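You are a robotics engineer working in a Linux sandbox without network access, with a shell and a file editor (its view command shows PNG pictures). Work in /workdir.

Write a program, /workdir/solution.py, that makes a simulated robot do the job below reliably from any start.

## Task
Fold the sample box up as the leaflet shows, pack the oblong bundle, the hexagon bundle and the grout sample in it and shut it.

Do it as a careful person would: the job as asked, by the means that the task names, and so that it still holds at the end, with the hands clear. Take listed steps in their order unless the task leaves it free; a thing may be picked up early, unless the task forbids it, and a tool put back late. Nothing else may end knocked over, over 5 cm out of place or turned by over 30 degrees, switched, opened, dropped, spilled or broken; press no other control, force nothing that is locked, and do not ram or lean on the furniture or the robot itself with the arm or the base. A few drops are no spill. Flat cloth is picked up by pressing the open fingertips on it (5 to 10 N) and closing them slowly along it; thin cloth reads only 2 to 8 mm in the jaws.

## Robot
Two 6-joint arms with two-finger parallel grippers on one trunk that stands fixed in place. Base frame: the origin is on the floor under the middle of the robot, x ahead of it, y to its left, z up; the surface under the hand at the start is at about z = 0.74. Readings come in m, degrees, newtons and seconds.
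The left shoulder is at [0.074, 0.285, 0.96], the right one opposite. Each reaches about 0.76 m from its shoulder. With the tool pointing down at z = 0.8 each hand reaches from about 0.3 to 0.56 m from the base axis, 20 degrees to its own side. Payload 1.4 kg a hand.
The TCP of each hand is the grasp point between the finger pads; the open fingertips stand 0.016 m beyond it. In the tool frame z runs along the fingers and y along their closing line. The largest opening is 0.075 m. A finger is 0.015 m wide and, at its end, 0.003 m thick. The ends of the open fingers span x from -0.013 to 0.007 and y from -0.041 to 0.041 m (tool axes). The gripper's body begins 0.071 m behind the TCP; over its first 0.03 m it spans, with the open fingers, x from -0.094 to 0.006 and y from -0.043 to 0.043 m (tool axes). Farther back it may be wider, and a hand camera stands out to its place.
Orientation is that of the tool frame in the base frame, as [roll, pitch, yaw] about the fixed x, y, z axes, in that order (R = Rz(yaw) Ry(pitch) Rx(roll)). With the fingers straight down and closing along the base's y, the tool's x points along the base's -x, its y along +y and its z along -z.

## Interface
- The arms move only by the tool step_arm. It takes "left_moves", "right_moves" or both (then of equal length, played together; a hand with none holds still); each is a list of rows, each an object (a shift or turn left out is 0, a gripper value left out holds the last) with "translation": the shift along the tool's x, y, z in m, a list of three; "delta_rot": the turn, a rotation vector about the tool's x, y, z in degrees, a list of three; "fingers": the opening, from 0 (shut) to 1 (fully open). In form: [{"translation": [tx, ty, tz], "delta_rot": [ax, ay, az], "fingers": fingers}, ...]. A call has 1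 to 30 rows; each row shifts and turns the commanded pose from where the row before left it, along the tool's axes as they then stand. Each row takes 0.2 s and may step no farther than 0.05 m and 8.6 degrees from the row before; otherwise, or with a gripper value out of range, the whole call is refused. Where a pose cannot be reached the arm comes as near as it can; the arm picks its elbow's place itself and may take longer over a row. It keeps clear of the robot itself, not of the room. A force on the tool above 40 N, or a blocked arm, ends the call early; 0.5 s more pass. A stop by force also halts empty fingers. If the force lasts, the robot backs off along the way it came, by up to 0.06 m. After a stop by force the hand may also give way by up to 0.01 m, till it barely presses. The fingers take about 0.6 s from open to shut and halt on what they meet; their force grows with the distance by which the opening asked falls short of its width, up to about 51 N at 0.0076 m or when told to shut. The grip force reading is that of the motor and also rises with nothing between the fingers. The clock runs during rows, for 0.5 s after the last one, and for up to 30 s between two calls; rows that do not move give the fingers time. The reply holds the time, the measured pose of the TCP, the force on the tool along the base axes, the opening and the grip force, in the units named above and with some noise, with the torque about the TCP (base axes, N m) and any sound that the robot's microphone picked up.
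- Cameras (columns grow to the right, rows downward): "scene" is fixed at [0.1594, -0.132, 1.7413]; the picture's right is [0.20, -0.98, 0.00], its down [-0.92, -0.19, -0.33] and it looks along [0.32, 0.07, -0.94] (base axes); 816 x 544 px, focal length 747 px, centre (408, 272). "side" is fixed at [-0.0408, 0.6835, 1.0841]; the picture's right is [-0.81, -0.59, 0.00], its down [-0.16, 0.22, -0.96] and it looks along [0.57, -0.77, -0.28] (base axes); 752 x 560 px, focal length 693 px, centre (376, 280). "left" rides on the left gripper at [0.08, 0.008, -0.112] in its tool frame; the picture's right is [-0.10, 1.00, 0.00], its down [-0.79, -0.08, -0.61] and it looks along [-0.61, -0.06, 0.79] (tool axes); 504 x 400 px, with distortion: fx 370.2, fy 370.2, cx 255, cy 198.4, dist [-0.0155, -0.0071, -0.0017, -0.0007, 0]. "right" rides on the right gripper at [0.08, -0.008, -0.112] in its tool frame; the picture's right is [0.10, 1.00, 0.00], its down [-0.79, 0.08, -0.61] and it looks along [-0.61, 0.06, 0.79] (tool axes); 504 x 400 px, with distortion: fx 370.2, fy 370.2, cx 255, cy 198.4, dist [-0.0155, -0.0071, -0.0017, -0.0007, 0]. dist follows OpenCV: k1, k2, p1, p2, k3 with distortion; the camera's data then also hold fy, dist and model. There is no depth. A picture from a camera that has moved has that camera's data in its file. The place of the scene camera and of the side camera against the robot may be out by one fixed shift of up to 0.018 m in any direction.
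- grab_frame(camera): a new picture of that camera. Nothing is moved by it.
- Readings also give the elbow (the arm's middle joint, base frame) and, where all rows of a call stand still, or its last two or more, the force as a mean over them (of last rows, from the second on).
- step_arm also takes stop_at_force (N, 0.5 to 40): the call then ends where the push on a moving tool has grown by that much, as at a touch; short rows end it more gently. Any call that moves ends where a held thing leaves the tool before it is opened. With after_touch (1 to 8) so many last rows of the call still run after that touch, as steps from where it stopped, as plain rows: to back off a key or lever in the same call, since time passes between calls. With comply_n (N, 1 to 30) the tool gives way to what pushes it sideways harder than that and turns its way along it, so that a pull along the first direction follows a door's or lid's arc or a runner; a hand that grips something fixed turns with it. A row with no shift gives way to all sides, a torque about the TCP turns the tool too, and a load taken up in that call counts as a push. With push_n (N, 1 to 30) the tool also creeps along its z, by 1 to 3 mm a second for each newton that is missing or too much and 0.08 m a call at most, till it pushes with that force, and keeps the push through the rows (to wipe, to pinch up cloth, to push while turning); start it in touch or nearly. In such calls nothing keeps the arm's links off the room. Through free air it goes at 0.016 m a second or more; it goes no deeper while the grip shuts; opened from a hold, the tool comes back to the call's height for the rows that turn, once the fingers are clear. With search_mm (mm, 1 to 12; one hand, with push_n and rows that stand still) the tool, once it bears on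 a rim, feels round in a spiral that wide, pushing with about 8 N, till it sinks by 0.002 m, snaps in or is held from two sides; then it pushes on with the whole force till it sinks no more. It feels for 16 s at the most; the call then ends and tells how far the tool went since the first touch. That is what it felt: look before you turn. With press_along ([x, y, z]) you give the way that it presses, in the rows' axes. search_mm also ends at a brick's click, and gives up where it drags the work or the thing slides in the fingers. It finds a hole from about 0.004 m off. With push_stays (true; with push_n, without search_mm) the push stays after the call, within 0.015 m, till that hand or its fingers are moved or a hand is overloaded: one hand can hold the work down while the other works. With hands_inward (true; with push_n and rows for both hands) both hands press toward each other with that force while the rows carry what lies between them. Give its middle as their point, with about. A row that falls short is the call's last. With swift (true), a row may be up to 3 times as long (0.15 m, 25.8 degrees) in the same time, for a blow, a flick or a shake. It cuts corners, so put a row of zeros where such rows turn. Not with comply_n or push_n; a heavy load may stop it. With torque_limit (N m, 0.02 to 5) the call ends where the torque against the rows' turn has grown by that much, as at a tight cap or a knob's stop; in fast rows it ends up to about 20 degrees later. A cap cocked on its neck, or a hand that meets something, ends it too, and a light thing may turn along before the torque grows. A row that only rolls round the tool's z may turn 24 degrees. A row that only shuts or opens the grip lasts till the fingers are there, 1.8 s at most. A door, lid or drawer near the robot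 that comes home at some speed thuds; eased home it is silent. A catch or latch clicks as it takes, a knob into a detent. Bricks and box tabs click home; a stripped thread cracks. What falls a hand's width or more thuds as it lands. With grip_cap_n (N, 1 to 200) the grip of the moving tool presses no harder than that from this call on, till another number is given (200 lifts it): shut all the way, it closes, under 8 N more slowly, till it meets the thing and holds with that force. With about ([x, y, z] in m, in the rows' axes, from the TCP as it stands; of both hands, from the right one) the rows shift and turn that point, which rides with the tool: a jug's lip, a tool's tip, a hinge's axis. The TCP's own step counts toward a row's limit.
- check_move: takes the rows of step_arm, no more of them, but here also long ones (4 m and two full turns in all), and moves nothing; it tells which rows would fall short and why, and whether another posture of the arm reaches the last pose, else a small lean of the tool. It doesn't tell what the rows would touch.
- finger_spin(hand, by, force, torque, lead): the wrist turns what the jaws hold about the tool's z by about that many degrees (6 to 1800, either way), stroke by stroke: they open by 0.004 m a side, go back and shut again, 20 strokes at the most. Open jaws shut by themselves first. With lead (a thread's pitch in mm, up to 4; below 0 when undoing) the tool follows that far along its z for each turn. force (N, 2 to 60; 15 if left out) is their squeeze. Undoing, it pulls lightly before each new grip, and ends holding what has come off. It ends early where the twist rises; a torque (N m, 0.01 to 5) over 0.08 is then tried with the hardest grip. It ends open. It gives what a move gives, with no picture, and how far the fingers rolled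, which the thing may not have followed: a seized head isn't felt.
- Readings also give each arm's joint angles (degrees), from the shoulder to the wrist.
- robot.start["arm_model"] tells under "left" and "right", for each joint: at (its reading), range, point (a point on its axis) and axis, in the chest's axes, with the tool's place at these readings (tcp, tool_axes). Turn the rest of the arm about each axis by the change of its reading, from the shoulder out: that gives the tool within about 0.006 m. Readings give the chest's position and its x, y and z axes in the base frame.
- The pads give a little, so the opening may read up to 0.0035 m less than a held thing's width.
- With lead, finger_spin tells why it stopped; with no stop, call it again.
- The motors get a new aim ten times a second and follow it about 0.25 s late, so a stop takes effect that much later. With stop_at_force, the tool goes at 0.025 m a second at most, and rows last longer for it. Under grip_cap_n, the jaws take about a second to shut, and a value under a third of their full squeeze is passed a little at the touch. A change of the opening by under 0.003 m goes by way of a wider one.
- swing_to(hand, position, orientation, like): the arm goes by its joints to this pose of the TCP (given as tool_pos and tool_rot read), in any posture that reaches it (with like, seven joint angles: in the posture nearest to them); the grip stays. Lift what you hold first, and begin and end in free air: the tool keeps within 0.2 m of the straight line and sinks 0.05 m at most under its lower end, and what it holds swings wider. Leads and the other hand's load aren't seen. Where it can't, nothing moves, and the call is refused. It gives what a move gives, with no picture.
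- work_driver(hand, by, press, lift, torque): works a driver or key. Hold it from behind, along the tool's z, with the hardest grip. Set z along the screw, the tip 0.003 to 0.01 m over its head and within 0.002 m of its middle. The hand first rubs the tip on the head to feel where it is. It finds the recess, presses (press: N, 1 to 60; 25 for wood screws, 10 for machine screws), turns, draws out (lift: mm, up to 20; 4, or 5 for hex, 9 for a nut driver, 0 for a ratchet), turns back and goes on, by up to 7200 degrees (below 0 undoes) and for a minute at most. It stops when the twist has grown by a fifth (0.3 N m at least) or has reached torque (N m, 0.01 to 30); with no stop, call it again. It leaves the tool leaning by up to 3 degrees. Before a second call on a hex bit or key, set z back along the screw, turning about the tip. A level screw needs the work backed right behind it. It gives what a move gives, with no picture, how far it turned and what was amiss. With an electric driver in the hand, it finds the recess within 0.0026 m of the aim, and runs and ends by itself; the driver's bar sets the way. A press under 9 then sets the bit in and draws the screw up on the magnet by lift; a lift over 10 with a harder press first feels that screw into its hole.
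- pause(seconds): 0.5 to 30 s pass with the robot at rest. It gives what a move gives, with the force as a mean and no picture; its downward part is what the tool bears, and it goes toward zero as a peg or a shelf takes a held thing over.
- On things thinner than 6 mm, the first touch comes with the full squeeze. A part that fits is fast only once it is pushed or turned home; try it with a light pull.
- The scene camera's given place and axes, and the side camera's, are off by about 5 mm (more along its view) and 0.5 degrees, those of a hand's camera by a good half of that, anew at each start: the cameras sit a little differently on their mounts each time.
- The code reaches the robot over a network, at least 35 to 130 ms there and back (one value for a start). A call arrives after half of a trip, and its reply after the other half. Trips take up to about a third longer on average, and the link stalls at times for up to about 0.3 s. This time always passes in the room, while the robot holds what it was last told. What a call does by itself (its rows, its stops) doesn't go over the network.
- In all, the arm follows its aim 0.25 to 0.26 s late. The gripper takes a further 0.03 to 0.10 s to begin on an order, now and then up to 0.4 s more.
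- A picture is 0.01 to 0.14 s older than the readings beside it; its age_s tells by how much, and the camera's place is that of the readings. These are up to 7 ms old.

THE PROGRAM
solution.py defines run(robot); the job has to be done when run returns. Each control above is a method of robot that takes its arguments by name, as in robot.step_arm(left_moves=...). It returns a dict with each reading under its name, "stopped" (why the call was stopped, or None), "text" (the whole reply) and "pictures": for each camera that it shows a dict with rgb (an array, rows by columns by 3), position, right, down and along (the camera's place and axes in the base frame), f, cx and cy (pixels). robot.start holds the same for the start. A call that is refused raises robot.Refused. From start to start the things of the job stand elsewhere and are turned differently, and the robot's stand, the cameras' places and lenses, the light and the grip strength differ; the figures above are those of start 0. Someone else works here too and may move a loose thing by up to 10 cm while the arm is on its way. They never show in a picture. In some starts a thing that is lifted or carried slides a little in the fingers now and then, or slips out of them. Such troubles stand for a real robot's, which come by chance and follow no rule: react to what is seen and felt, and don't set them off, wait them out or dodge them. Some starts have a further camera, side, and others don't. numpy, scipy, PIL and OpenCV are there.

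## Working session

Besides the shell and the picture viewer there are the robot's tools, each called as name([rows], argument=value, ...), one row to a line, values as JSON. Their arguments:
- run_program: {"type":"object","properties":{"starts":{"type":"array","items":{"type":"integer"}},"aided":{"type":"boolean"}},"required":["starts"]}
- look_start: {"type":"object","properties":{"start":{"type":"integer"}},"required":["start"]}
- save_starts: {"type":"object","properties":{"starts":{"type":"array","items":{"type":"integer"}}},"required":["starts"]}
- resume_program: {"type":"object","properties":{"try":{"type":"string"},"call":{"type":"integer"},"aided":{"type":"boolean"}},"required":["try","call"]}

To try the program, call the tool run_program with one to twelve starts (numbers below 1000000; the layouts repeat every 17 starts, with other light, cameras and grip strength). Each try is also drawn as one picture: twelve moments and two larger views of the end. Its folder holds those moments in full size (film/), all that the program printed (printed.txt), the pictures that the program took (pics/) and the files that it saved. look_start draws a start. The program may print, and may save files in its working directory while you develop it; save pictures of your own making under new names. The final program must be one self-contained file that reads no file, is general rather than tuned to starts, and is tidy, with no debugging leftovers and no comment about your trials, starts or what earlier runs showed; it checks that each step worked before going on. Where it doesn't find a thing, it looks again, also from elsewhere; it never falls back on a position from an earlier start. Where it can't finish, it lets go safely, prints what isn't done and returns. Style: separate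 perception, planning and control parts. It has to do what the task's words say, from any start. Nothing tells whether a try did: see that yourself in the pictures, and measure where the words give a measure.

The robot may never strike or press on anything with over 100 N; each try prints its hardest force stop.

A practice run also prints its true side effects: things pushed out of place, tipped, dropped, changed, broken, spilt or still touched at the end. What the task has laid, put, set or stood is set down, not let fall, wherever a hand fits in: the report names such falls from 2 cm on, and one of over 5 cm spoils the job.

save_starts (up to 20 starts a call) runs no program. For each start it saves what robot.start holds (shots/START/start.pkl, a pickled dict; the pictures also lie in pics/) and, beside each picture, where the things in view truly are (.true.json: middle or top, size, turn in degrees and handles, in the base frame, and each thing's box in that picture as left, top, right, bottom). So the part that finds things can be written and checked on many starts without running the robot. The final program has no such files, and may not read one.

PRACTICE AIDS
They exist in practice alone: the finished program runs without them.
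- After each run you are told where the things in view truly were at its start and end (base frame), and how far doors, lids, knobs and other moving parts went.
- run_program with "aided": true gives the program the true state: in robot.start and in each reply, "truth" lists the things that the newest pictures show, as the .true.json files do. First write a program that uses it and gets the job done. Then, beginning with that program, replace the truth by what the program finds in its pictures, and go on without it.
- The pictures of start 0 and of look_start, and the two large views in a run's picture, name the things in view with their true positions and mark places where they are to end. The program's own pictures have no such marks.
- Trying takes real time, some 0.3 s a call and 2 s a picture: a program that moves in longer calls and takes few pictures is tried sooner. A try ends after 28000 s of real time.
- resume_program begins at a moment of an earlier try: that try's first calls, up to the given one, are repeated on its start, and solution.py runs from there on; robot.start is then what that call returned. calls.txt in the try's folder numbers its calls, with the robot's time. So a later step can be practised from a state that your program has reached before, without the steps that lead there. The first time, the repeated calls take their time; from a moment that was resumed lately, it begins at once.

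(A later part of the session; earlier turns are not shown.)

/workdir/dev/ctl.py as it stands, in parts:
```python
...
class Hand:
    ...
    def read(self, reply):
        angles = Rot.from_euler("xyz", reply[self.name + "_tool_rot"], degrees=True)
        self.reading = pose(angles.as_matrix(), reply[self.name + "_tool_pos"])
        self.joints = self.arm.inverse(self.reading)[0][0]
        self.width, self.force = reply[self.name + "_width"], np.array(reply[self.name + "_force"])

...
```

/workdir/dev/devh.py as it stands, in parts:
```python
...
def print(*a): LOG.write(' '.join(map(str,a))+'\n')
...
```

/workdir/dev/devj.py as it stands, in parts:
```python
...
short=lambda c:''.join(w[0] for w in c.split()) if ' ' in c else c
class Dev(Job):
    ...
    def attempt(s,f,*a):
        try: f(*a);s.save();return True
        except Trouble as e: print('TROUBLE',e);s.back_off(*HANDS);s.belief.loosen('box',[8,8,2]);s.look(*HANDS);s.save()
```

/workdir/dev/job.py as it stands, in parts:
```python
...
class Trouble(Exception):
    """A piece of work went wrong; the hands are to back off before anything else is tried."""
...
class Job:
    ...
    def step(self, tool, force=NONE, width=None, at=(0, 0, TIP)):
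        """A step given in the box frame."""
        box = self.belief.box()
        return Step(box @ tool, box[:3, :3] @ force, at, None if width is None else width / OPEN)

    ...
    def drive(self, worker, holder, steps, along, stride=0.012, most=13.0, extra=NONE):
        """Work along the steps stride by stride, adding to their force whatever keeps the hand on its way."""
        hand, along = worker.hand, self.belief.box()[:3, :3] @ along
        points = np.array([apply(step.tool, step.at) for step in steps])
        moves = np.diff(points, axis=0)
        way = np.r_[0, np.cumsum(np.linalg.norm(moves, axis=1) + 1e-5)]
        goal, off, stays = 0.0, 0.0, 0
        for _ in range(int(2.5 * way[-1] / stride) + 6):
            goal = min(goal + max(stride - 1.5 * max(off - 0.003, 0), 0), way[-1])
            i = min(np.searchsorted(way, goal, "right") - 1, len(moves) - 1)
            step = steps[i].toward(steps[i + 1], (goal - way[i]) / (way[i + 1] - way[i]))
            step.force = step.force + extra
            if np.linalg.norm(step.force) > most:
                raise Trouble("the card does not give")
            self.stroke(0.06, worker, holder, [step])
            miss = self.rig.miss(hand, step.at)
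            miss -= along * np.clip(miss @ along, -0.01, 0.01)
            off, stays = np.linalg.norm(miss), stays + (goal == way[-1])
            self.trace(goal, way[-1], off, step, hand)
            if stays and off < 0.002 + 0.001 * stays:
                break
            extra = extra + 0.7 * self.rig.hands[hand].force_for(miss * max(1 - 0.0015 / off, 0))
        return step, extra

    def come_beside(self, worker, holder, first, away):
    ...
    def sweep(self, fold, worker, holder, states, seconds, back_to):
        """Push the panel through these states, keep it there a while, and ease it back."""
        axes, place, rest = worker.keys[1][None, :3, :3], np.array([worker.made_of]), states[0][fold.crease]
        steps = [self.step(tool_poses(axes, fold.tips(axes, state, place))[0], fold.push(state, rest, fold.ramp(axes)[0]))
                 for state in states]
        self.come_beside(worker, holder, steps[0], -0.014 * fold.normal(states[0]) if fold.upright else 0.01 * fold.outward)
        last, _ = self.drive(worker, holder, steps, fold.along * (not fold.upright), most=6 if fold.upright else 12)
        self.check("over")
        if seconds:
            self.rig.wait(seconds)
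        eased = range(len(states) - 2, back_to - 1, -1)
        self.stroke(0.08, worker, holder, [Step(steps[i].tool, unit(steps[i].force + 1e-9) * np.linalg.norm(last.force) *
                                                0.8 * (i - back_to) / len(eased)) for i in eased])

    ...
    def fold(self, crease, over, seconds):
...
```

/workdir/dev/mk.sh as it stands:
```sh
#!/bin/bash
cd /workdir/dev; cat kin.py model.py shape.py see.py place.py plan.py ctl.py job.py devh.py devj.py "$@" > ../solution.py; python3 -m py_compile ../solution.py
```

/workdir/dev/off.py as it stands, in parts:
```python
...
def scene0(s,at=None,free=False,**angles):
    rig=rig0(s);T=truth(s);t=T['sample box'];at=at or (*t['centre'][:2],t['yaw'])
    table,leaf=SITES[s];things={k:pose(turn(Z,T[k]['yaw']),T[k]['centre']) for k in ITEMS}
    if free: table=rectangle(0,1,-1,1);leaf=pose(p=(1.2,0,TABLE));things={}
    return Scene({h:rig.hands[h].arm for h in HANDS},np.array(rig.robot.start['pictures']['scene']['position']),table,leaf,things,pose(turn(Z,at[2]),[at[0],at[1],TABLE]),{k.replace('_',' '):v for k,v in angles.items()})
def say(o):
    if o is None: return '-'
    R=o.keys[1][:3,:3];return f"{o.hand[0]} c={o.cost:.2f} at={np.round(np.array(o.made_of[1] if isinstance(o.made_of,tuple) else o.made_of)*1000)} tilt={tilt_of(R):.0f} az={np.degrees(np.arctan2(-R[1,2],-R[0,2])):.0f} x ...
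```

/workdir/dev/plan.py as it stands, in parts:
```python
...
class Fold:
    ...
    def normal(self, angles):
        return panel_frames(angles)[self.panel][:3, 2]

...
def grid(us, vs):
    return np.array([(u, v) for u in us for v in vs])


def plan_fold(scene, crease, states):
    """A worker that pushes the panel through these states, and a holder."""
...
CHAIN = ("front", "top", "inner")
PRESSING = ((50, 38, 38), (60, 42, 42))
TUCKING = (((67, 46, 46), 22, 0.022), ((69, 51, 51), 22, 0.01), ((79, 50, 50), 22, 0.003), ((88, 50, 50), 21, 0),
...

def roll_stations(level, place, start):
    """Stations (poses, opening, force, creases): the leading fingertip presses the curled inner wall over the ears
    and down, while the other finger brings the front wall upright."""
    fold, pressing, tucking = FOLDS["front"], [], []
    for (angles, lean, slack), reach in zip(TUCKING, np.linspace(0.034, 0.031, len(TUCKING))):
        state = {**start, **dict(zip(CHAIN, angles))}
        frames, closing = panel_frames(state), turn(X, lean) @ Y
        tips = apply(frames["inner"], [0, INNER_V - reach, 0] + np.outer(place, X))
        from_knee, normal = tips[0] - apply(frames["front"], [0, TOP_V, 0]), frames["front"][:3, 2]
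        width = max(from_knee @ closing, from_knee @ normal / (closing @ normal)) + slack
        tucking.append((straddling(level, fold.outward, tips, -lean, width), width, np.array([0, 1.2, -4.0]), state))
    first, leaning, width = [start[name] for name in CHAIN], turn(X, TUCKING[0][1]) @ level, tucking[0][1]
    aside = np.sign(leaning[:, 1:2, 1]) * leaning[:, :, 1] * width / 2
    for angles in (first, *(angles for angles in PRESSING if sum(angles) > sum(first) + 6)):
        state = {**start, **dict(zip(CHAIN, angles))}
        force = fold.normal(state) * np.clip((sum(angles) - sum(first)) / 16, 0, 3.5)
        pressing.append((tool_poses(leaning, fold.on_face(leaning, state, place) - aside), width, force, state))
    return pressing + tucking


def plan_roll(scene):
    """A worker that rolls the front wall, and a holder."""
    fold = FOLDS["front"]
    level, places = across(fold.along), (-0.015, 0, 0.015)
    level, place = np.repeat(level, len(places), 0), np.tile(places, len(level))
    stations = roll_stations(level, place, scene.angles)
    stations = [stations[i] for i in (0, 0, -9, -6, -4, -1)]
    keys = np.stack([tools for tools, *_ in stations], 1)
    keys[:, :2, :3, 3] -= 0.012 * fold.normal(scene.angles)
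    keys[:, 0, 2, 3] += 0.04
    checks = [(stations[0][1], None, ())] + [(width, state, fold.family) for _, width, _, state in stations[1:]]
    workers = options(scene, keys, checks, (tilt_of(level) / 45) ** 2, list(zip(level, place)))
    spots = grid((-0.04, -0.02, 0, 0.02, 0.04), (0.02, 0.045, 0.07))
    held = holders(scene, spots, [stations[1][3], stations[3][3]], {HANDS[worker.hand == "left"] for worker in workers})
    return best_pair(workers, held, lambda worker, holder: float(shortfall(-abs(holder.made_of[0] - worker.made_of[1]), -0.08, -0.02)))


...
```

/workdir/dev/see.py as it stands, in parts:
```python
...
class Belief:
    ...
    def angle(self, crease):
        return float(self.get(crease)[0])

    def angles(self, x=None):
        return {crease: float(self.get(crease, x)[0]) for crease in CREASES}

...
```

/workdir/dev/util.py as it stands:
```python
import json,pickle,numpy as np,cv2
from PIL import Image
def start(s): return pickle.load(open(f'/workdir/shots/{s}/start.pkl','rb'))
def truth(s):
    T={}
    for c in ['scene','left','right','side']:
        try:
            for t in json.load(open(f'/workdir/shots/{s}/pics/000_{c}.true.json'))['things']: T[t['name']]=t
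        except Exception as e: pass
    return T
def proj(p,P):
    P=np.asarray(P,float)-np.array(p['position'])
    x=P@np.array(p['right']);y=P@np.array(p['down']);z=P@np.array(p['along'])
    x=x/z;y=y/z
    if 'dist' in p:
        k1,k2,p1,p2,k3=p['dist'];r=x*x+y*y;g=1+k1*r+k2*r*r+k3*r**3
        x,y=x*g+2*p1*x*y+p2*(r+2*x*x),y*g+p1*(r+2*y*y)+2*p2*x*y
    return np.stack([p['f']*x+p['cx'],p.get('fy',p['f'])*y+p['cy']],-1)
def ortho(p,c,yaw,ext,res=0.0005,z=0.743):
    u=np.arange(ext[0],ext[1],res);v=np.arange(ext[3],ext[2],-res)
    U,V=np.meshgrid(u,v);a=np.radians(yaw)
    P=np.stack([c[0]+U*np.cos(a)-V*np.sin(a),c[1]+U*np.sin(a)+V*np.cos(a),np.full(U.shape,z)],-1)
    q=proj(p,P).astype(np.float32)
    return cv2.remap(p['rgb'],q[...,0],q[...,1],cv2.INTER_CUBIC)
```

```bash
cd /workdir; for r in runs/026_* runs/027_*; do echo $r; grep -v ' LOOK' $r/log.txt | cut -c1-150; done
```

```text
runs/026_start0
  CHECK resumed [0.426, 0.001, 0.741] 28.0 far=7 front=45 inner=11 near=73 nbe=81 nfe=86 top=9  l: w=0.2 miss=[-0.6 -0.7  2. ] Fz=-0.6 r: w=0.0 miss=[
PLAN curl 0.00 r c=1.16 at=[  15. -136.    0.] tilt=30 az=-128 x=172 | -
  CHECK pinched [0.427, 0.0, 0.741] 28.0 far=7 front=46 inner=4 near=73 nbe=81 nfe=86 top=16  r: w=2.6 miss=[ 1.1 -2.7  0.7] Fz=1.3
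   280 8/30 at 14 -115 43 FF [ 0.   0.  -3.4] miss 1 -8 -7 w3 | 52 24 4
   282 8/30 at 14 -117 42 FF [ 0.4 -0.6 -4.7] miss 1 -6 -7 w3 | 50 26 4
   284 8/30 at 14 -118 42 FF [ 0.7 -1.  -5.9] miss 1 -4 -6 w3 | 50 26 4
   286 9/30 at 13 -123 37 FF [ 1.1 -1.2 -7.4] miss 2 0 -2 w3 | 42 37 4
   288 17/30 at 13 -130 23 FF [ 1.2 -1.2 -8.8] miss 2 3 5 w3 | 22 74 4
   290 21/30 at 13 -130 20 FF [ 0.8 -0.9 -7.9] miss 2 2 3 w2 | 18 86 4
   292 27/30 at 14 -128 19 FF [ 0.6 -0.7 -7.4] miss 1 -1 -2 w2 | 16 98 6
   294 30/30 at 14 -128 19 FF [ 0.6 -0.7 -7.4] miss 1 -2 -4 w2 | 15 100 8
   296 30/30 at 14 -128 18 FF [ 0.9 -1.  -8. ] miss 1 -1 -3 w2 | 15 101 8
  CHECK curled [0.427, -0.001, 0.742] 28.0 far=7 front=15 inner=8 near=73 nbe=81 nfe=86 top=101  r: w=2.4 miss=[ 1.  -1.4 -3.1] Fz=11.8
  CHECK eased [0.427, 0.001, 0.742] 28.0 far=7 front=30 inner=6 near=73 nbe=81 nfe=86 top=61  r: w=2.4 miss=[0.1 1.5 1.4] Fz=-0.8
CKPT 306
PLAN roll 0.17 r c=0.10 at=-15.0 tilt=26 az=-124 x=175 | l c=0.07 at=[ 0. 70.  3.] tilt=12 az=30 x=179
   315 9/135 at -16 -118 70 FF [-0.   0.5 -0.3] miss 1 1 1 w62 | 36 59 9 73 86 7 0
   317 18/135 at -15 -108 72 FF [-0.   0.9 -0.7] miss 0 0 2 w62 | 42 63 10 73 86 7 0
   319 27/135 at -16 -98 74 FF [-0.   1.3 -0.9] miss 1 -2 3 w62 | 50 65 10 73 86 7 0
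   321 35/135 at -16 -92 73 FF [-0.2  1.2 -1. ] miss 1 0 3 w62 | 53 67 11 73 86 7 0
   323 44/135 at -15 -83 73 FF [-0.3  1.3 -1.4] miss 0 0 3 w62 | 58 70 11 73 86 7 0
   325 53/135 at -16 -77 69 FF [-0.3  1.  -2.1] miss 1 3 4 w62 | 60 77 12 73 86 7 0
   327 59/135 at -16 -73 68 FF [-0.4  0.9 -2.3] miss 1 4 2 w62 | 64 77 12 73 92 7 0
   329 66/135 at -16 -68 66 FF [-0.4  1.1 -2.3] miss 1 3 -0 w54 | 68 78 14 74 101 7 0
   331 75/135 at -16 -58 62 FF [-0.3  1.3 -2.4] miss 1 1 -1 w46 | 77 79 14 78 117 7 0
   333 84/135 at -16 -52 60 FF [-0.3  1.3 -2.4] miss 1 3 -2 w42 | 83 79 14 82 126 7 0
   335 92/135 at -16 -45 55 FF [-0.2  1.6 -2.8] miss 1 -1 -4 w42 | 91 79 14 90 140 7 0
   337 100/135 at -16 -45 54 FF [-0.1  1.7 -3.3] miss 1 -2 -10 w38 | 91 80 14 92 141 7 0
   339 100/135 at -16 -45 54 FF [ 0.4  1.9 -5.1] miss 1 -2 -10 w38 | 91 80 14 92 141 7 0
   341 100/135 at -16 -45 54 FF [ 0.9  2.1 -6.9] miss 1 -2 -10 w38 | 91 80 14 92 141 7 0
   343 100/135 at -16 -44 53 FF [ 1.4  2.4 -8.6] miss 1 -2 -9 w38 | 91 80 14 92 141 7 0
   345 100/135 at -16 -45 53 FF [  1.8   2.5 -10.3] miss 1 -2 -9 w38 | 91 80 14 92 141 7 0
   347 100/135 at -16 -44 53 FF [  2.3   2.7 -12. ] miss 1 -2 -9 w38 | 91 80 14 92 141 7 0
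   349 100/135 at -16 -45 53 FF [  2.7   2.9 -13.6] miss 1 -2 -9 w38 | 91 79 14 92 141 7 0
   351 100/135 at -16 -44 53 FF [  3.1   3.1 -15.2] miss 1 -3 -9 w38 | 91 79 14 92 141 7 0
TROUBLE the card does not give
CKPT 355
runs/027_start17
  CHECK resumed [0.427, 0.008, 0.741] 28.0 far=67 fbe=86 ffe=85 front=47 inner=6 near=81 nbe=84 nfe=82 top=16  l: w=0.0 miss=[-0.2  0.8  0.7] Fz=-2.3 
PLAN curl 0.00 r c=0.10 at=[  15. -167.    0.] tilt=27 az=-134 x=174 | -
  CHECK pinched [0.427, 0.008, 0.741] 28.0 far=67 fbe=86 ffe=85 front=47 inner=6 near=81 nbe=84 nfe=82 top=16  r: w=2.2 miss=[0.1 0.4 2.2] Fz=1.3
   312 8/31 at 14 -124 63 FF [ 0.   0.  -4.3] miss 1 -1 1 w2 | 36 38 19
   314 16/31 at 13 -119 56 FF [ 0.  0. -5.] miss 2 -1 2 w2 | 28 58 22
   316 24/31 at 13 -114 46 FF [-0. -0. -5.] miss 2 -3 4 w2 | 18 81 22
   318 29/31 at 13 -111 41 FF [-0.2 -0.1 -4.4] miss 2 -3 5 w2 | 14 92 21
   320 31/31 at 12 -111 41 FF [-0.4 -0.3 -3.8] miss 3 -3 3 w2 | 15 96 20
   322 31/31 at 12 -111 41 FF [-0.4 -0.5 -3.5] miss 3 -2 3 w2 | 15 96 20
  CHECK curled [0.423, 0.007, 0.742] 29.0 far=67 fbe=86 ffe=85 front=15 inner=20 near=81 nbe=84 nfe=82 top=96  r: w=2.2 miss=[ 2.6 -2.2  3.3] Fz=2.4
  CHECK eased [0.426, 0.009, 0.742] 29.0 far=67 fbe=86 ffe=85 front=29 inner=10 near=81 nbe=84 nfe=82 top=59  r: w=2.2 miss=[0.5 0.3 6. ] Fz=-0.4
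CKPT 332
PLAN roll 0.55 r c=0.20 at=-15.0 tilt=26 az=-124 x=175 | l c=0.35 at=[ 0. 70.  3.] tilt=12 az=150 x=-179
   341 9/136 at -14 -119 69 FF [-0.   0.5 -0.3] miss -1 1 2 w62 | 37 60 9 81 82 67 85
   343 18/136 at -15 -109 71 FF [-0.   0.9 -0.5] miss -0 0 3 w62 | 44 61 9 81 82 67 85
   345 27/136 at -15 -100 74 FF [-0.1  1.3 -0.7] miss -0 -1 2 w62 | 52 62 9 81 82 67 85
   347 36/136 at -15 -91 74 FF [-0.2  1.4 -1. ] miss 0 -1 2 w62 | 57 65 9 81 82 67 85
   349 45/136 at -15 -82 72 FF [-0.2  1.4 -1.5] miss 0 -1 4 w62 | 61 72 10 80 83 67 85
   351 53/136 at -15 -77 70 FF [-0.4  1.1 -1.8] miss 0 2 3 w62 | 65 73 10 80 84 67 91
   353 62/136 at -15 -70 69 FF [-0.4  0.8 -2.6] miss 0 2 1 w62 | 72 73 11 80 87 68 102
   355 71/136 at -15 -64 66 FF [-0.4  0.9 -2.6] miss 0 2 -3 w49 | 76 74 12 80 95 70 112
   357 79/136 at -16 -56 63 FF [-0.2  1.1 -3. ] miss 1 2 -3 w44 | 84 74 12 82 105 74 125
   359 87/136 at -15 -51 61 FF [-0.1  1.4 -3.4] miss 0 4 -4 w44 | 90 73 12 84 112 79 134
   361 92/136 at -16 -49 59 FF [ 0.2  2.  -4.3] miss 1 3 -6 w44 | 92 73 12 85 115 81 139
   363 94/136 at -15 -48 59 FF [ 0.6  2.7 -5.5] miss 0 2 -9 w40 | 92 74 12 85 116 82 139
   365 94/136 at -16 -47 59 FF [ 1.1  3.3 -7.2] miss 1 1 -9 w40 | 92 74 12 86 116 82 140
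   367 95/136 at -15 -47 58 FF [ 1.6  3.9 -8.8] miss 0 1 -8 w40 | 92 74 12 86 116 82 140
   369 96/136 at -15 -47 58 FF [  2.1   4.5 -10.3] miss 0 1 -9 w40 | 92 74 12 86 116 83 140
   371 96/136 at -15 -47 58 FF [  2.6   5.  -12. ] miss 0 1 -9 w40 | 92 75 12 86 116 83 141
   373 96/136 at -16 -47 57 FF [  3.    5.5 -13.6] miss 1 1 -8 w40 | 92 76 12 86 116 84 141
TROUBLE the card does not give
CKPT 377
```

```bash
cd /workdir; python3 - <<'E'
p=open('dev/plan.py').read()
old=p[p.index("PRESSING = "):p.index("def roll_stations")]
new='''PRESSING = ((65, 14, 12), (80, 16, 14), (91, 18, 15), (91, 36, 15), (91, 54, 15))
TUCKING = (((91, 68, 15), 22, 0.022), ((91, 84, 18), 22, 0.012), ((91, 86, 32), 21, 0.003), ((90, 86, 46), 16, 0),
           ((90, 86, 60), 10, 0), ((90, 86, 74), 4, 0), ((90, 88, 84), 0, 0), ((90, 90, 90), 0, 0))


'''
p=p.replace(old,new)
p=p.replace("np.array([0, 1.2, -4.0]), state))","np.array([0, 1.0, -5.0]), state))")
p=p.replace("force = fold.normal(state) * np.clip((sum(angles) - sum(first)) / 16, 0, 3.5)","force = (fold.normal(state) - 0.3 * Z) * np.clip((sum(angles) - sum(first)) / 20, 0, 5)")
p=p.replace("stations = [stations[i] for i in (0, 0, -9, -6, -4, -1)]","stations = [stations[i] for i in (0, 0, -11, -8, -6, -4, -1)]")
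p=p.replace("spots = grid((-0.04, -0.02, 0, 0.02, 0.04), (0.02, 0.045, 0.07))","spots = grid((-0.04, -0.02, 0, 0.02, 0.04), (0.02, 0.04, 0.06))")
open('dev/plan.py','w').write(p)
j=open('dev/job.py').read()
j=j.replace('''            if np.linalg.norm(step.force) > most:
                raise Trouble("the card does not give")
''','''            if np.linalg.norm(step.force) > most:
                if goal > 0.88 * way[-1]:
                    break
                raise Trouble("the card does not give")
''')
j=j.replace("        return step, extra\n","        return self.rig.hands[hand].last, extra\n")
j=j.replace("most=6 if fold.upright else 12","most=6 if fold.upright else 15")
open('dev/job.py','w').write(j)
E
cat > dev/e15.py <<'E'
def run(robot):
    j=Dev(robot)
    for c,t in (('near',8),('far',25)):
        j.watch=(c,c+' front ear')
        j.attempt(j.fold,c,174,t) or j.attempt(j.fold,c,174,t)
        print('REST',{short(k):round(v) for k,v in j.belief.angles().items() if abs(v)>2})
    j.watch=()
    for c in ('near front ear','far front ear','near back ear','far back ear'):
        for k in range(2):
            if j.belief.angle(c.split()[0])>60 and j.belief.angle(c)<65: j.attempt(j.fold,c,140,1)
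    print('BEFORE ROLL',j.spy.n,{short(k):round(v) for k,v in j.belief.angles().items() if abs(v)>2})
    if min(j.belief.angle(c) for c in('near front ear','far front ear'))>65:
        j.attempt(j.fold,'front',80,0)
        j.watch=CHAIN+('near','near front ear','far','far front ear')
        j.attempt(j.roll_front)
E
dev/mk.sh e15.py; cat > dev/t5.py <<'E'
exec(open('/workdir/dev/off.py').read())
for s in (0,6,9,11):
    for c in('near','far'):
        sc=scene0(s,**{c:14});cost,w,h=plan_fold(sc,c,[{c:x} for x in np.linspace(14,174,5)]);print(s,c,cost,say(w),say(h))
    sc=scene0(s,near=90,far=90,near_front_ear=85,far_front_ear=85,near_back_ear=85,far_back_ear=85,front=40,top=10,inner=9)
    c,w,h=plan_roll(sc);print(c,say(w),say(h))
E
python3 dev/t5.py
```

```text
0 near 0.7201812800183185 r c=0.28 at=0.0 tilt=16 az=-158 x=92 l c=0.07 at=[25. 60.  3.] tilt=12 az=30 x=149
0 far 0.9331685020396947 l c=0.93 at=55.0 tilt=40 az=68 x=144 r c=0.00 at=[-25.  30.   3.] tilt=0 az=-180 x=120
1.02941745667597 r c=0.34 at=-15.0 tilt=23 az=-108 x=177 l c=0.19 at=[-40.  20.   3.] tilt=12 az=150 x=-149
6 near 1.4900248959310343 l c=0.69 at=55.0 tilt=16 az=112 x=-92 r c=0.28 at=[25.  0.  3.] tilt=24 az=-60 x=-176
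6 far 1.5096451157363173 r c=1.26 at=-55.0 tilt=32 az=-90 x=-144 l c=0.00 at=[-25.   0.   3.] tilt=0 az=-180 x=-120
1.0232793544788272 r c=0.10 at=-15.0 tilt=22 az=-90 x=180 l c=0.93 at=[ 0. 60.  3.] tilt=24 az=90 x=-125
9 near 1.5496975689307695 r c=0.40 at=-55.0 tilt=24 az=-135 x=-85 l c=0.08 at=[25. 30.  3.] tilt=12 az=90 x=151
9 far inf - -
0.8899180982477468 r c=0.10 at=-15.0 tilt=22 az=-90 x=180 l c=0.27 at=[-40.  40.   3.] tilt=12 az=60 x=29
11 near 1.135181757562126 r c=0.69 at=0.0 tilt=32 az=-112 x=-83 l c=0.07 at=[25. 60.  3.] tilt=12 az=60 x=150
11 far 2.093673870133453 l c=1.75 at=55.0 tilt=40 az=90 x=125 r c=0.09 at=[-25.   0.   3.] tilt=12 az=150 x=119
1.296705898996605 r c=0.36 at=-15.0 tilt=23 az=-108 x=177 l c=0.93 at=[-20.  60.   3.] tilt=24 az=60 x=-120
```

run_program(starts=[0,6,17], aided=true)

```text
start 0: the program ran to its end; ended at 456 s after 389 calls; force stops 0; side effects: sample box inner is still touched; picture: runs/028_start0/film.png
truly, at the start (base frame, m): sample box middle [0.415, -0.011, 0.741], turned 27.0 degrees; oblong bundle middle [0.444, -0.365, 0.75], turned -12.0 degrees; sample box inside top [0.415, -0.009, 0.743], turned 27.0 degrees; hexagon bundle middle [0.358, -0.232, 0.75], turned 76.0 degrees; grout sample middle [0.57, -0.247, 0.755], turned -47.0 degrees; sample box left back ear middle [0.263, 0.033, 0.741], turned to 0.0 degrees (shut 90.0, open 0.0); sample box back wall middle [0.368, 0.085, 0.741], turned to -0.0 degrees (shut 90.0, open 0.0); sample box left lid wing middle [0.225, 0.132, 0.741], turned to 0.0 degrees (shut 90.0, open 0.0); sample box left side middle [0.311, -0.063, 0.741], turned to 0.0 degrees (shut 90.0, open 0.0); sample box lid middle [0.322, 0.177, 0.741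], turned to -0.0 degrees (shut 90.0, open 0.0); sample box left front ear middle [0.359, -0.159, 0.741], turned to -0.0 degrees (shut 90.0, open 0.0); sample box right back ear middle [0.472, 0.137, 0.741], turned to 0.0 degrees (shut 90.0, open 0.0); sample box lid flap middle [0.278, 0.264, 0.741], turned to 0.0 degrees (shut 90.0, open 0.0); sample box right lid wing middle [0.416, 0.227, 0.741], turned to 0.0 degrees (shut 90.0, open 0.0); sample box front wall middle [0.463, -0.107, 0.741], turned to -0.0 degrees (shut 90.0, open 0.0); sample box right side middle [0.52, 0.042, 0.741], turned to 0.0 degrees (shut 90.0, open 0.0)
truly, at the end (base frame, m): sample box middle [0.39, 0.032, 0.741], turned 21.0 degrees; oblong bundle middle [0.444, -0.365, 0.75], turned -12.0 degrees; sample box inside top [0.39, 0.034, 0.743], turned 21.0 degrees; hexagon bundle middle [0.358, -0.232, 0.75], turned 76.0 degrees; grout sample middle [0.57, -0.247, 0.755], turned -47.0 degrees; sample box inner wall middle [0.421, -0.048, 0.817], turned to 27.7 degrees (shut 90.0, open 0.0); sample box wall top middle [0.426, -0.061, 0.793], turned to 25.4 degrees (shut 90.0, open 0.0); sample box front wall middle [0.423, -0.053, 0.766], turned to 69.5 degrees (shut 90.0, open 0.0); sample box left front ear middle [0.358, -0.067, 0.771], turned to 85.4 degrees (shut 90.0, open 0.0); sample box right side middle [0.479, 0.066, 0.767], turned to 81.9 degrees (shut 90.0, open 0.0); sample box right front ear middle [0.481, -0.019, 0.771], turned to 85.5 degrees (shut 90.0, open 0.0); sample box right back ear middle [0.423, 0.135, 0.771], turned to 77.1 degrees (shut 90.0, open 0.0); sample box left side middle [0.302, -0.002, 0.767], turned to 81.9 degrees (shut 90.0, open 0.0);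 sample box left back ear middle [0.298, 0.085, 0.771], turned to 80.9 degrees (shut 90.0, open 0.0); sample box back wall middle [0.352, 0.132, 0.741], turned to 0.0 degrees (shut 90.0, open 0.0); sample box lid middle [0.315, 0.227, 0.741], turned to -0.0 degrees (shut 90.0, open 0.0)
truly, parts that move: sample box left back ear turns from 90 (shut) to 0 (open) degrees: 0 at the start, -24.9 to 145.8 on the way, 80.9 at the end; sample box back wall turns from 90 (shut) to 0 (open) degrees: -0 at the start, -0.8 to 1.8 on the way, 0 at the end; sample box left lid wing turns from 90 (shut) to 0 (open) degrees: 0 at the start, 0 to 0 on the way, 0 at the end; sample box left side turns from 90 (shut) to 0 (open) degrees: 0 at the start, 0 to 145.2 on the way, 81.9 at the end; sample box lid turns from 90 (shut) to 0 (open) degrees: -0 at the start, -0.2 to 0.1 on the way, -0 at the end; sample box left front ear turns from 90 (shut) to 0 (open) degrees: -0 at the start, -24.9 to 138.6 on the way, 85.4 at the end; sample box right back ear turns from 90 (shut) to 0 (open) degrees: 0 at the start, -55.8 to 135.8 on the way, 77.1 at the end; sample box lid flap turns from 90 (shut) to 0 (open) degrees: 0 at the start, 0 to 0 on the way, 0 at the end

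start 6: the program ran to its end; ended at 139 s after 119 calls; force stops 0; side effects: none; picture: runs/028_start6/film.png
truly, at the start (base frame, m): sample box middle [0.405, 0.032, 0.741], turned -18.0 degrees; oblong bundle middle [0.535, -0.259, 0.75], turned -61.0 degrees; sample box inside top [0.405, 0.033, 0.743], turned -18.0 degrees; hexagon bundle middle [0.381, -0.212, 0.75], turned -151.0 degrees; grout sample middle [0.598, -0.146, 0.755], turned 53.0 degrees; sample box left side middle [0.294, 0.069, 0.741], turned to 0.0 degrees (shut 90.0, open 0.0); sample box left front ear middle [0.26, -0.033, 0.741], turned to -0.0 degrees (shut 90.0, open 0.0); sample box front wall middle [0.371, -0.07, 0.741], turned to -0.0 degrees (shut 90.0, open 0.0); sample box left back ear middle [0.328, 0.17, 0.741], turned to 0.0 degrees (shut 90.0, open 0.0); sample box wall top middle [0.362, -0.097, 0.741], turned to -0.0 degrees (shut 90.0, open 0.0); sample box inner wall middle [0.353, -0.124, 0.741], turned to -0.0 degrees (shut 90.0, open 0.0); sample box back wall middle [0.439, 0.133, 0.741], turned to -0.0 degrees (shut 90.0, open 0.0); sample box right side middle [0.516, -0.005, 0.741], turned to 0.0 degrees (shut 90.0, open 0.0); sample box right front ear middle [0.482, -0.107, 0.741], turned to -0.0 degrees (shut 90.0, open 0.0); sample box left lid wing middle [0.371, 0.267, 0.741], turned to 0.0 degrees (shut 90.0, open 0.0); sample box lid middle [0.471, 0.23, 0.741], turned to 0.0 degrees (shut 90.0, open 0.0)
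truly, at the end (base frame, m): sample box middle [0.399, 0.032, 0.741], turned -19.0 degrees; oblong bundle middle [0.535, -0.259, 0.75], turned -61.0 degrees; sample box inside top [0.4, 0.033, 0.743], turned -19.0 degrees; hexagon bundle middle [0.381, -0.212, 0.75], turned -151.0 degrees; grout sample middle [0.598, -0.146, 0.755], turned 53.0 degrees; sample box left back ear middle [0.334, 0.168, 0.762], turned to 0.0 degrees (shut 90.0, open 0.0); sample box left side middle [0.299, 0.067, 0.762], turned to 54.5 degrees (shut 90.0, open 0.0); sample box right side middle [0.51, -0.007, 0.742], turned to 0.1 degrees (shut 90.0, open 0.0); sample box front wall middle [0.364, -0.07, 0.742], turned to 0.0 degrees (shut 90.0, open 0.0); sample box back wall middle [0.435, 0.133, 0.741], turned to -0.0 degrees (shut 90.0, open 0.0); sample box wall top middle [0.354, -0.097, 0.742], turned to -0.0 degrees (shut 90.0, open 0.0); sample box right front ear middle [0.474, -0.109, 0.742], turned to 0.0 degrees (shut 90.0, open 0.0); sample box right back ear middle [0.545, 0.094, 0.742], turned to 0.1 degrees (shut 90.0, open 0.0); sample box left front ear middle [0.264, -0.035, 0.762], turned to 0.0 degrees (shut 90.0, open 0.0); sample box left lid wing middle [0.369, 0.267, 0.742], turned to 0.0 degrees (shut 90.0, open 0.0); sample box inner wall middle [0.345, -0.124, 0.742], turned to -0.0 degrees (shut 90.0, open 0.0)
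truly, parts that move: sample box left side turns from 90 (shut) to 0 (open) degrees: 0 at the start, 0 to 101 on the way, 54.5 at the end; sample box left front ear turns from 90 (shut) to 0 (open) degrees: -0 at the start, -0 to -0 on the way, 0 at the end; sample box front wall turns from 90 (shut) to 0 (open) degrees: -0 at the start, -0 to -0 on the way, 0 at the end; sample box left back ear turns from 90 (shut) to 0 (open) degrees: 0 at the start, 0 to 0 on the way, 0 at the end; sample box wall top turns from 90 (shut) to 0 (open) degrees: -0 at the start, -0 to -0 on the way, -0 at the end; sample box inner wall turns from 90 (shut) to 0 (open) degrees: -0 at the start, -0 to -0 on the way, -0 at the end; sample box back wall turns from 90 (shut) to 0 (open) degrees: -0 at the start, -0 to 0.1 on the way, -0 at the end; sample box right side turns from 90 (shut) to 0 (open) degrees: 0 at the start, 0 to 0.1 on the way, 0.1 at the end

start 17: the program ran to its end; ended at 567 s after 433 calls; force stops 0; side effects: sample box front is still touched; sample box inner is still touched; picture: runs/028_start17/film.png
truly, at the start (base frame, m): sample box middle [0.415, -0.011, 0.741], turned 27.0 degrees; oblong bundle middle [0.444, -0.365, 0.75], turned -12.0 degrees; sample box inside top [0.415, -0.009, 0.743], turned 27.0 degrees; hexagon bundle middle [0.358, -0.232, 0.75], turned 76.0 degrees; grout sample middle [0.57, -0.247, 0.755], turned -47.0 degrees; sample box left back ear middle [0.263, 0.033, 0.741], turned to 0.0 degrees (shut 90.0, open 0.0); sample box left front ear middle [0.359, -0.159, 0.741], turned to -0.0 degrees (shut 90.0, open 0.0); sample box left lid wing middle [0.225, 0.132, 0.741], turned to 0.0 degrees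 (shut 90.0, open 0.0); sample box back wall middle [0.368, 0.085, 0.741], turned to -0.0 degrees (shut 90.0, open 0.0); sample box left side middle [0.311, -0.063, 0.741], turned to 0.0 degrees (shut 90.0, open 0.0); sample box lid middle [0.322, 0.177, 0.741], turned to -0.0 degrees (shut 90.0, open 0.0); sample box inner wall middle [0.489, -0.158, 0.741], turned to -0.0 degrees (shut 90.0, open 0.0); sample box lid flap middle [0.278, 0.264, 0.741], turned to 0.0 degrees (shut 90.0, open 0.0); sample box wall top middle [0.476, -0.132, 0.741], turned to -0.0 degrees (shut 90.0, open 0.0); sample box right back ear middle [0.472, 0.137, 0.741], turned to 0.0 degrees (shut 90.0, open 0.0); sample box right lid wing middle [0.416, 0.227, 0.741], turned to 0.0 degrees (shut 90.0, open 0.0)
truly, at the end (base frame, m): sample box middle [0.405, -0.007, 0.783], turned 24.0 degrees; oblong bundle middle [0.444, -0.365, 0.75], turned -12.0 degrees; sample box inside top [0.404, -0.006, 0.784], turned 24.0 degrees; hexagon bundle middle [0.358, -0.232, 0.75], turned 76.0 degrees; grout sample middle [0.57, -0.247, 0.755], turned -47.0 degrees; sample box inner wall middle [0.428, -0.059, 0.831], turned to 106.8 degrees (shut 90.0, open 0.0); sample box front wall middle [0.436, -0.078, 0.822], turned to 87.3 degrees (shut 90.0, open 0.0); sample box wall top middle [0.434, -0.073, 0.85], turned to 34.4 degrees (shut 90.0, open 0.0); sample box left front ear middle [0.376, -0.1, 0.823], turned to 89.3 degrees (shut 90.0, open 0.0); sample box left back ear middle [0.31, 0.047, 0.795], turned to 76.5 degrees (shut 90.0, open 0.0); sample box right front ear middle [0.492, -0.048, 0.823], turned to 89.3 degrees (shut 90.0, open 0.0); sample box left side middle [0.318, -0.041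, 0.808], turned to 87.3 degrees (shut 90.0, open 0.0); sample box back wall middle [0.362, 0.09, 0.766], turned to 1.7 degrees (shut 90.0, open 0.0); sample box right back ear middle [0.429, 0.099, 0.795], turned to 78.6 degrees (shut 90.0, open 0.0); sample box right side middle [0.488, 0.034, 0.808], turned to 87.3 degrees (shut 90.0, open 0.0); sample box lid middle [0.321, 0.182, 0.754], turned to 2.0 degrees (shut 90.0, open 0.0)
truly, parts that move: sample box left back ear turns from 90 (shut) to 0 (open) degrees: 0 at the start, -27.9 to 138.1 on the way, 76.5 at the end; sample box left front ear turns from 90 (shut) to 0 (open) degrees: -0 at the start, -27.9 to 140.9 on the way, 89.3 at the end; sample box left lid wing turns from 90 (shut) to 0 (open) degrees: 0 at the start, 0 to 0 on the way, 0 at the end; sample box back wall turns from 90 (shut) to 0 (open) degrees: -0 at the start, -0.1 to 2.1 on the way, 1.7 at the end; sample box left side turns from 90 (shut) to 0 (open) degrees: 0 at the start, 0 to 146.7 on the way, 87.3 at the end; sample box lid turns from 90 (shut) to 0 (open) degrees: -0 at the start, -0.2 to 2 on the way, 2 at the end; sample box inner wall turns from 90 (shut) to 0 (open) degrees: -0 at the start, -0 to 119.6 on the way, 106.8 at the end; sample box lid flap turns from 90 (shut) to 0 (open) degrees: 0 at the start, 0 to 0 on the way, 0 at the end
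```

```bash
cd /workdir; for r in runs/028_*; do echo $r; grep -v ' LOOK' $r/log.txt | grep -E 'REST|BEFORE|TROUB|CHECK over' | cut -c1-150; done; grep -v ' LOOK' runs/028_start0/log.txt | cut -c1-150 | sed -n '/PLAN roll/,$p'
```

```text
runs/028_start0
  CHECK over [0.422, -0.007, 0.741] 28.0 near=143 nbe=-17 nfe=-17  l: w=0.1 miss=[ 0.1 -3.5  5.4] Fz=10.4 r: w=0.0 miss=[ 8.7  1.6 -5.2] Fz=17.0
REST {'near': 86, 'nfe': -11, 'nbe': -11}
  CHECK over [0.423, -0.006, 0.741] 28.0 far=155 fbe=-56 ffe=-58 near=86 nbe=-11 nfe=-11  l: w=0.0 miss=[-4.7 -4.  -3.9] Fz=16.3 r: w=0.0 miss=[ 3.1 -
REST {'near': 86, 'nfe': -11, 'nbe': -11, 'far': 93, 'ffe': -35, 'fbe': -31}
  CHECK over [0.423, -0.007, 0.741] 28.0 far=93 fbe=-31 ffe=-35 near=88 nbe=-11 nfe=138  l: w=0.0 miss=[ 1.8 -2.   3.4] Fz=10.5 r: w=0.0 miss=[ 0.   0
TROUBLE the card does not give
  CHECK over [0.406, -0.005, 0.742] 23.0 far=87 fbe=-31 ffe=135 nbe=-11 nfe=76  l: w=0.0 miss=[ 3.6 -4.   2.4] Fz=9.6 r: w=0.0 miss=[-0.7 -0.4 -1.8] F
  CHECK over [0.406, -0.005, 0.741] 23.0 far=87 ffe=77 near=91 nbe=146 nfe=76  l: w=0.0 miss=[ 3.8 -1.  -0.7] Fz=1.8 r: w=0.0 miss=[1.3 1.6 0.1] Fz=14
  CHECK over [0.406, -0.005, 0.741] 23.0 far=92 fbe=136 ffe=77 near=85 nbe=81 nfe=76  l: w=0.0 miss=[ 0.7  3.3 -3.9] Fz=4.2 r: w=0.0 miss=[0.8 0.1 0.3
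BEFORE ROLL 295 {'near': 85, 'nfe': 76, 'nbe': 81, 'far': 85, 'ffe': 77, 'fbe': 78}
  CHECK over [0.406, -0.004, 0.741] 23.0 far=82 fbe=77 ffe=88 front=82 inner=18 near=79 nbe=81 nfe=88 top=18  l: w=0.0 miss=[-0.2 -1.3  1.4] Fz=11.7
TROUBLE the card does not give
runs/028_start17
  CHECK over [0.434, -0.004, 0.741] 31.0 near=144 nbe=-19 nfe=-19  l: w=0.0 miss=[-3.5 -0.1  4.6] Fz=10.2 r: w=0.3 miss=[ 4.   6.3 -9.4] Fz=17.2
REST {'near': 87, 'nfe': -13, 'nbe': -13}
  CHECK over [0.43, -0.005, 0.741] 32.0 far=148 fbe=-31 ffe=-32 near=86 nbe=-13 nfe=-13  l: w=0.0 miss=[-7.3 -4.1 -6.7] Fz=16.5 r: w=0.3 miss=[ 0.4 -1
REST {'near': 86, 'nfe': -13, 'nbe': -13, 'far': 92, 'ffe': -31, 'fbe': -28}
  CHECK over [0.43, -0.006, 0.741] 31.0 far=92 fbe=-28 ffe=-31 near=90 nbe=-13 nfe=141  l: w=0.0 miss=[ 2.4 -1.   2.7] Fz=11.5 r: w=0.3 miss=[-0.7  0.
TROUBLE the card does not give
  CHECK over [0.407, -0.005, 0.742] 24.0 far=86 fbe=-28 ffe=136 nbe=-13 nfe=78  l: w=0.0 miss=[ 4.5 -4.9  1.7] Fz=11.5 r: w=0.3 miss=[-1.9 -0.2 -1.9] 
  CHECK over [0.407, -0.005, 0.742] 24.0 far=86 fbe=-28 ffe=76 near=83 nbe=138 nfe=78  l: w=0.0 miss=[0.2 1.5 0.2] Fz=0.0 r: w=0.3 miss=[ 1.9 -1.4 -0.
  CHECK over [0.407, -0.005, 0.741] 24.0 far=92 fbe=140 ffe=76 near=81 nbe=77 nfe=78  l: w=0.0 miss=[-0.4 -0.2 -3. ] Fz=3.3 r: w=0.3 miss=[ 3.  -0.1 -
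BEFORE ROLL 318 {'near': 81, 'nfe': 78, 'nbe': 77, 'far': 92, 'ffe': 76, 'fbe': 79}
  CHECK over [0.402, 0.003, 0.741] 24.0 far=82 fbe=79 ffe=87 front=78 inner=16 near=79 nbe=77 nfe=87 top=27  l: w=0.0 miss=[ 2.8 -2.4  1.7] Fz=10.7
TROUBLE a move was stopped
runs/028_start6
  CHECK over [0.4, 0.031, 0.741] -19.0 near=58  l: w=0.2 miss=[ 3.2 -5.4  2.4] Fz=0.6 r: w=0.0 miss=[-3.   4.6  0.8] Fz=13.7
REST {'near': 54}
TROUBLE no way to lift the far
TROUBLE no way to lift the far
REST {'near': 54}
BEFORE ROLL 119 {'near': 54}
PLAN roll 0.97 r c=0.02 at=-15.0 tilt=23 az=-108 x=177 | l c=0.57 at=[20. 20.  3.] tilt=24 az=120 x=-176
   345 9/185 at -16 -139 68 FF [-0.   0.3 -0.1] miss 1 -1 2 w67 | 45 10 11 79 76 81 78
   347 18/185 at -16 -132 72 FF [-0.   0.5 -0. ] miss 1 -0 3 w67 | 49 11 12 78 77 81 79
   349 27/185 at -15 -123 77 FF [-0.1  0.7  0.2] miss 0 -1 2 w67 | 54 11 12 78 79 81 81
   351 36/185 at -16 -115 80 FF [-0.1  0.8  0.4] miss 1 -1 3 w67 | 60 11 12 78 81 81 83
   353 44/185 at -15 -108 85 FF [-0.2  0.8  0.7] miss -0 -1 3 w67 | 65 11 12 78 82 81 84
   355 53/185 at -15 -100 87 FF [-0.3  0.9  0.7] miss 0 0 2 w67 | 69 13 13 78 84 81 85
   357 62/185 at -15 -91 88 FF [-0.3  1.2  0.5] miss 0 -0 2 w67 | 76 13 13 78 86 81 86
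   359 71/185 at -15 -81 89 FF [-0.3  1.4  0.2] miss 0 -1 2 w67 | 82 13 13 78 87 81 88
   361 80/185 at -16 -72 88 FF [-0.4  1.4 -0.1] miss 1 -1 2 w67 | 87 14 13 78 89 81 89
   363 89/185 at -16 -65 87 FF [-0.4  1.5 -0.4] miss 1 0 2 w67 | 91 16 15 78 93 81 92
   365 98/185 at -16 -60 84 FF [-0.4  1.4 -1.3] miss 1 3 1 w67 | 91 20 19 78 94 81 96
   367 107/185 at -16 -53 78 FF [-0.4  1.4 -2.5] miss 1 3 0 w67 | 92 27 24 78 98 81 101
   369 116/185 at -16 -49 73 FF [-0.4  1.2 -3.8] miss 1 4 -1 w67 | 92 36 26 78 101 81 105
   371 123/185 at -16 -46 69 FF [-0.3  1.2 -3.7] miss 1 4 -4 w67 | 93 43 27 79 103 81 106
   373 128/185 at -16 -46 67 FF [-0.1  1.6 -4.1] miss 1 6 -7 w67 | 93 43 30 79 104 81 106
   375 128/185 at -17 -45 65 FF [ 0.3  2.9 -5.7] miss 2 4 -4 w67 | 93 42 35 80 104 81 106
   377 132/185 at -16 -44 62 FF [ 0.5  3.7 -6.7] miss 1 4 -6 w64 | 93 42 41 81 104 81 106
   379 135/185 at -17 -45 61 FF [ 0.8  4.6 -8. ] miss 2 4 -7 w64 | 92 43 43 81 105 81 106
   381 136/185 at -16 -45 59 FF [ 1.2  5.6 -9.4] miss 1 4 -7 w64 | 92 42 46 81 105 81 105
   383 138/185 at -17 -44 59 FF [  1.5   6.6 -10.9] miss 2 3 -8 w60 | 92 42 48 82 105 82 105
   385 138/185 at -17 -43 58 FF [  1.9   7.5 -12.5] miss 2 3 -8 w59 | 92 42 49 82 105 82 105
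TROUBLE the card does not give
CKPT 389
```

```bash
cd /workdir; grep -v ' LOOK' runs/028_start17/log.txt | cut -c1-170 | sed -n '/PLAN roll/,$p' | tail -n +9; echo;  grep -v ' LOOK' runs/028_start0/log.txt | cut -c1-150 | sed -n '/PLAN far 0/,/REST/p' | tail -12;  grep -v ' LOOK' runs/028_start6/log.txt | cut -c1-150 | sed -n '/PLAN near/,/REST/p' | tail -22
```

```text
   398 71/185 at -15 -80 90 FF [-0.3  1.5 -0. ] miss -0 -2 1 w67 | 80 21 11 79 87 80 87
   400 80/185 at -16 -71 89 FF [-0.3  1.5 -0.4] miss 1 -2 2 w67 | 86 21 12 79 89 80 89
   402 89/185 at -16 -64 87 FF [-0.4  1.3 -0.6] miss 1 -1 2 w67 | 90 22 12 79 92 80 92
   404 98/185 at -16 -60 85 FF [-0.4  1.3 -1.5] miss 1 3 -0 w67 | 91 25 14 79 94 80 94
   406 107/185 at -16 -53 79 FF [-0.4  1.3 -2.7] miss 1 3 0 w67 | 92 34 19 79 96 80 97
   408 116/185 at -16 -49 72 FF [-0.3  1.  -4. ] miss 1 4 -1 w67 | 92 37 27 79 98 80 98
   410 123/185 at -16 -48 70 FF [-0.2  1.1 -4. ] miss 1 6 -4 w67 | 92 38 34 80 97 80 98
   412 125/185 at -16 -47 66 FF [ 0.   2.  -4.9] miss 1 6 -3 w67 | 92 37 41 80 97 80 98
   414 129/185 at -16 -46 62 FF [ 0.3  2.7 -5.5] miss 1 6 -2 w67 | 91 35 53 80 96 80 97
   416 133/185 at -16 -43 59 FF [ 0.5  3.6 -6.2] miss 1 3 -4 w62 | 91 36 57 81 96 81 96
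   418 140/185 at -15 -38 53 FF [ 0.6  4.1 -7. ] miss -0 -3 -4 w59 | 91 30 72 81 95 81 94
   420 146/185 at -14 -35 43 FF [ 0.7  4.  -7.4] miss -1 -8 -1 w50 | 91 32 82 82 93 82 93
   422 148/185 at -15 -37 40 FF [ 0.6  3.1 -7.1] miss -0 -7 1 w50 | 91 31 86 83 93 83 93
   424 152/185 at -15 -42 36 FF [ 0.4  2.2 -6.6] miss -0 -3 1 w43 | 89 30 96 83 90 83 90
   426 160/185 at -14 -48 29 FF [ 0.3  1.9 -6.3] miss -1 -2 2 w35 | 89 32 107 84 89 84 89
   428 169/185 at -14 -55 25 FF [ 0.3  1.7 -5.9] miss -1 -3 2 w26 | 89 40 112 86 90 86 90
  >> 430 stopped in row 2 (right hand): the held thing left the tool; the commanded pose is now the measured one ['stopped in row 2 (right hand): the held thing left the 
TROUBLE a move was stopped
CKPT 433

   129 103/119 at 70 59 24 FF [-2.1  1.1 -2.8] miss -7 -4 -2 w0 | 136 -3
   131 108/119 at 69 59 22 FF [-2.   0.8 -3.6] miss -8 -4 -4 w0 | 139 -8
   133 111/119 at 68 59 20 FF [-2.3  0.2 -4.6] miss -8 -4 -5 w0 | 141 -14
   135 113/119 at 67 59 19 FF [-2.8 -0.5 -5.8] miss -8 -4 -5 w0 | 143 -18
   137 115/119 at 66 59 18 FF [-3.2 -1.3 -7.1] miss -8 -4 -6 w0 | 144 -20
   139 116/119 at 65 59 17 FF [-3.7 -2.1 -8.7] miss -8 -4 -7 w0 | 145 -24
   141 118/119 at 64 59 16 FF [ -4.2  -3.  -10.2] miss -7 -4 -7 w0 | 147 -28
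   143 119/119 at 64 59 15 FF [ -4.7  -3.9 -11.8] miss -7 -4 -6 w0 | 149 -35
   145 119/119 at 62 59 12 FF [ -5.2  -4.7 -13.2] miss -5 -4 -4 w0 | 154 -53
  CHECK over [0.423, -0.006, 0.741] 28.0 far=155 fbe=-56 ffe=-58 near=86 nbe=-11 nfe=-11  l: w=0.0 miss=[-4.7 -4.  -3.9] Fz=16.3 r: w=0.0 miss=[ 3.1 -
CKPT 153
REST {'near': 86, 'nfe': -11, 'nbe': -11, 'far': 93, 'ffe': -35, 'fbe': -31}
   59 51/116 at -61 56 49 FF [10.  -1.8 -2. ] miss -47 -1 -13 w0 | 78 0
   61 51/116 at -54 56 52 FF [ 6.8 -1.7 -3.1] miss -54 -1 -16 w0 | 58 0
   63 51/116 at -83 55 39 FF [ 3.2 -1.8 -4.8] miss -25 -0 -3 w0 | 58 0
   65 51/116 at -99 55 35 FF [ 1.2 -1.1 -3.7] miss -9 0 1 w0 | 58 0
   67 54/116 at -106 55 32 FF [ 0.4 -0.6 -2.7] miss 2 -0 4 w0 | 58 0
   69 64/116 at -98 55 32 FF [ 0.4 -0.2 -2.6] miss 3 -0 5 w0 | 58 0
   71 71/116 at -91 57 31 FF [ 0.1  0.3 -2.2] miss 4 -2 5 w0 | 58 0
   73 79/116 at -86 57 28 FF [-0.3  0.7 -1.9] miss 6 -2 6 w0 | 58 0
   75 82/116 at -83 58 29 FF [-0.5  1.3 -0.8] miss 6 -3 4 w0 | 58 0
   77 88/116 at -79 60 25 FF [-0.9  1.5 -0.8] miss 7 -5 5 w0 | 58 nan
   80 91/116 at -77 59 24 FF [-1.   1.9 -0.1] miss 8 -4 5 w0 | 58 nan
   83 94/116 at -72 60 23 FF [-1.   2.1  0.5] miss 5 -5 4 w0 | 58 nan
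   86 101/116 at -73 60 17 FF [-1.7  2.3  0.5] miss 11 -5 5 w0 | 58 nan
   89 101/116 at -69 60 18 FF [-1.2  2.5  1.2] miss 6 -5 3 w0 | 58 nan
   92 107/116 at -70 60 13 FF [-1.7  2.6  1.3] miss 10 -5 4 w0 | 58 nan
   95 108/116 at -64 60 14 FF [-1.3  2.6  1.6] miss 5 -5 2 w0 | 58 nan
   98 116/116 at -71 60 3 FF [-2.4  2.7  1.4] miss 14 -5 5 w0 | 58 nan
   101 116/116 at -65 60 4 FF [-1.5  2.7  1.8] miss 8 -5 4 w0 | 58 nan
   104 116/116 at -60 60 6 FF [-1.2  2.8  2.4] miss 3 -5 2 w0 | 58 nan
  CHECK over [0.4, 0.031, 0.741] -19.0 near=58  l: w=0.2 miss=[ 3.2 -5.4  2.4] Fz=0.6 r: w=0.0 miss=[-3.   4.6  0.8] Fz=13.7
CKPT 113
REST {'near': 54}
```

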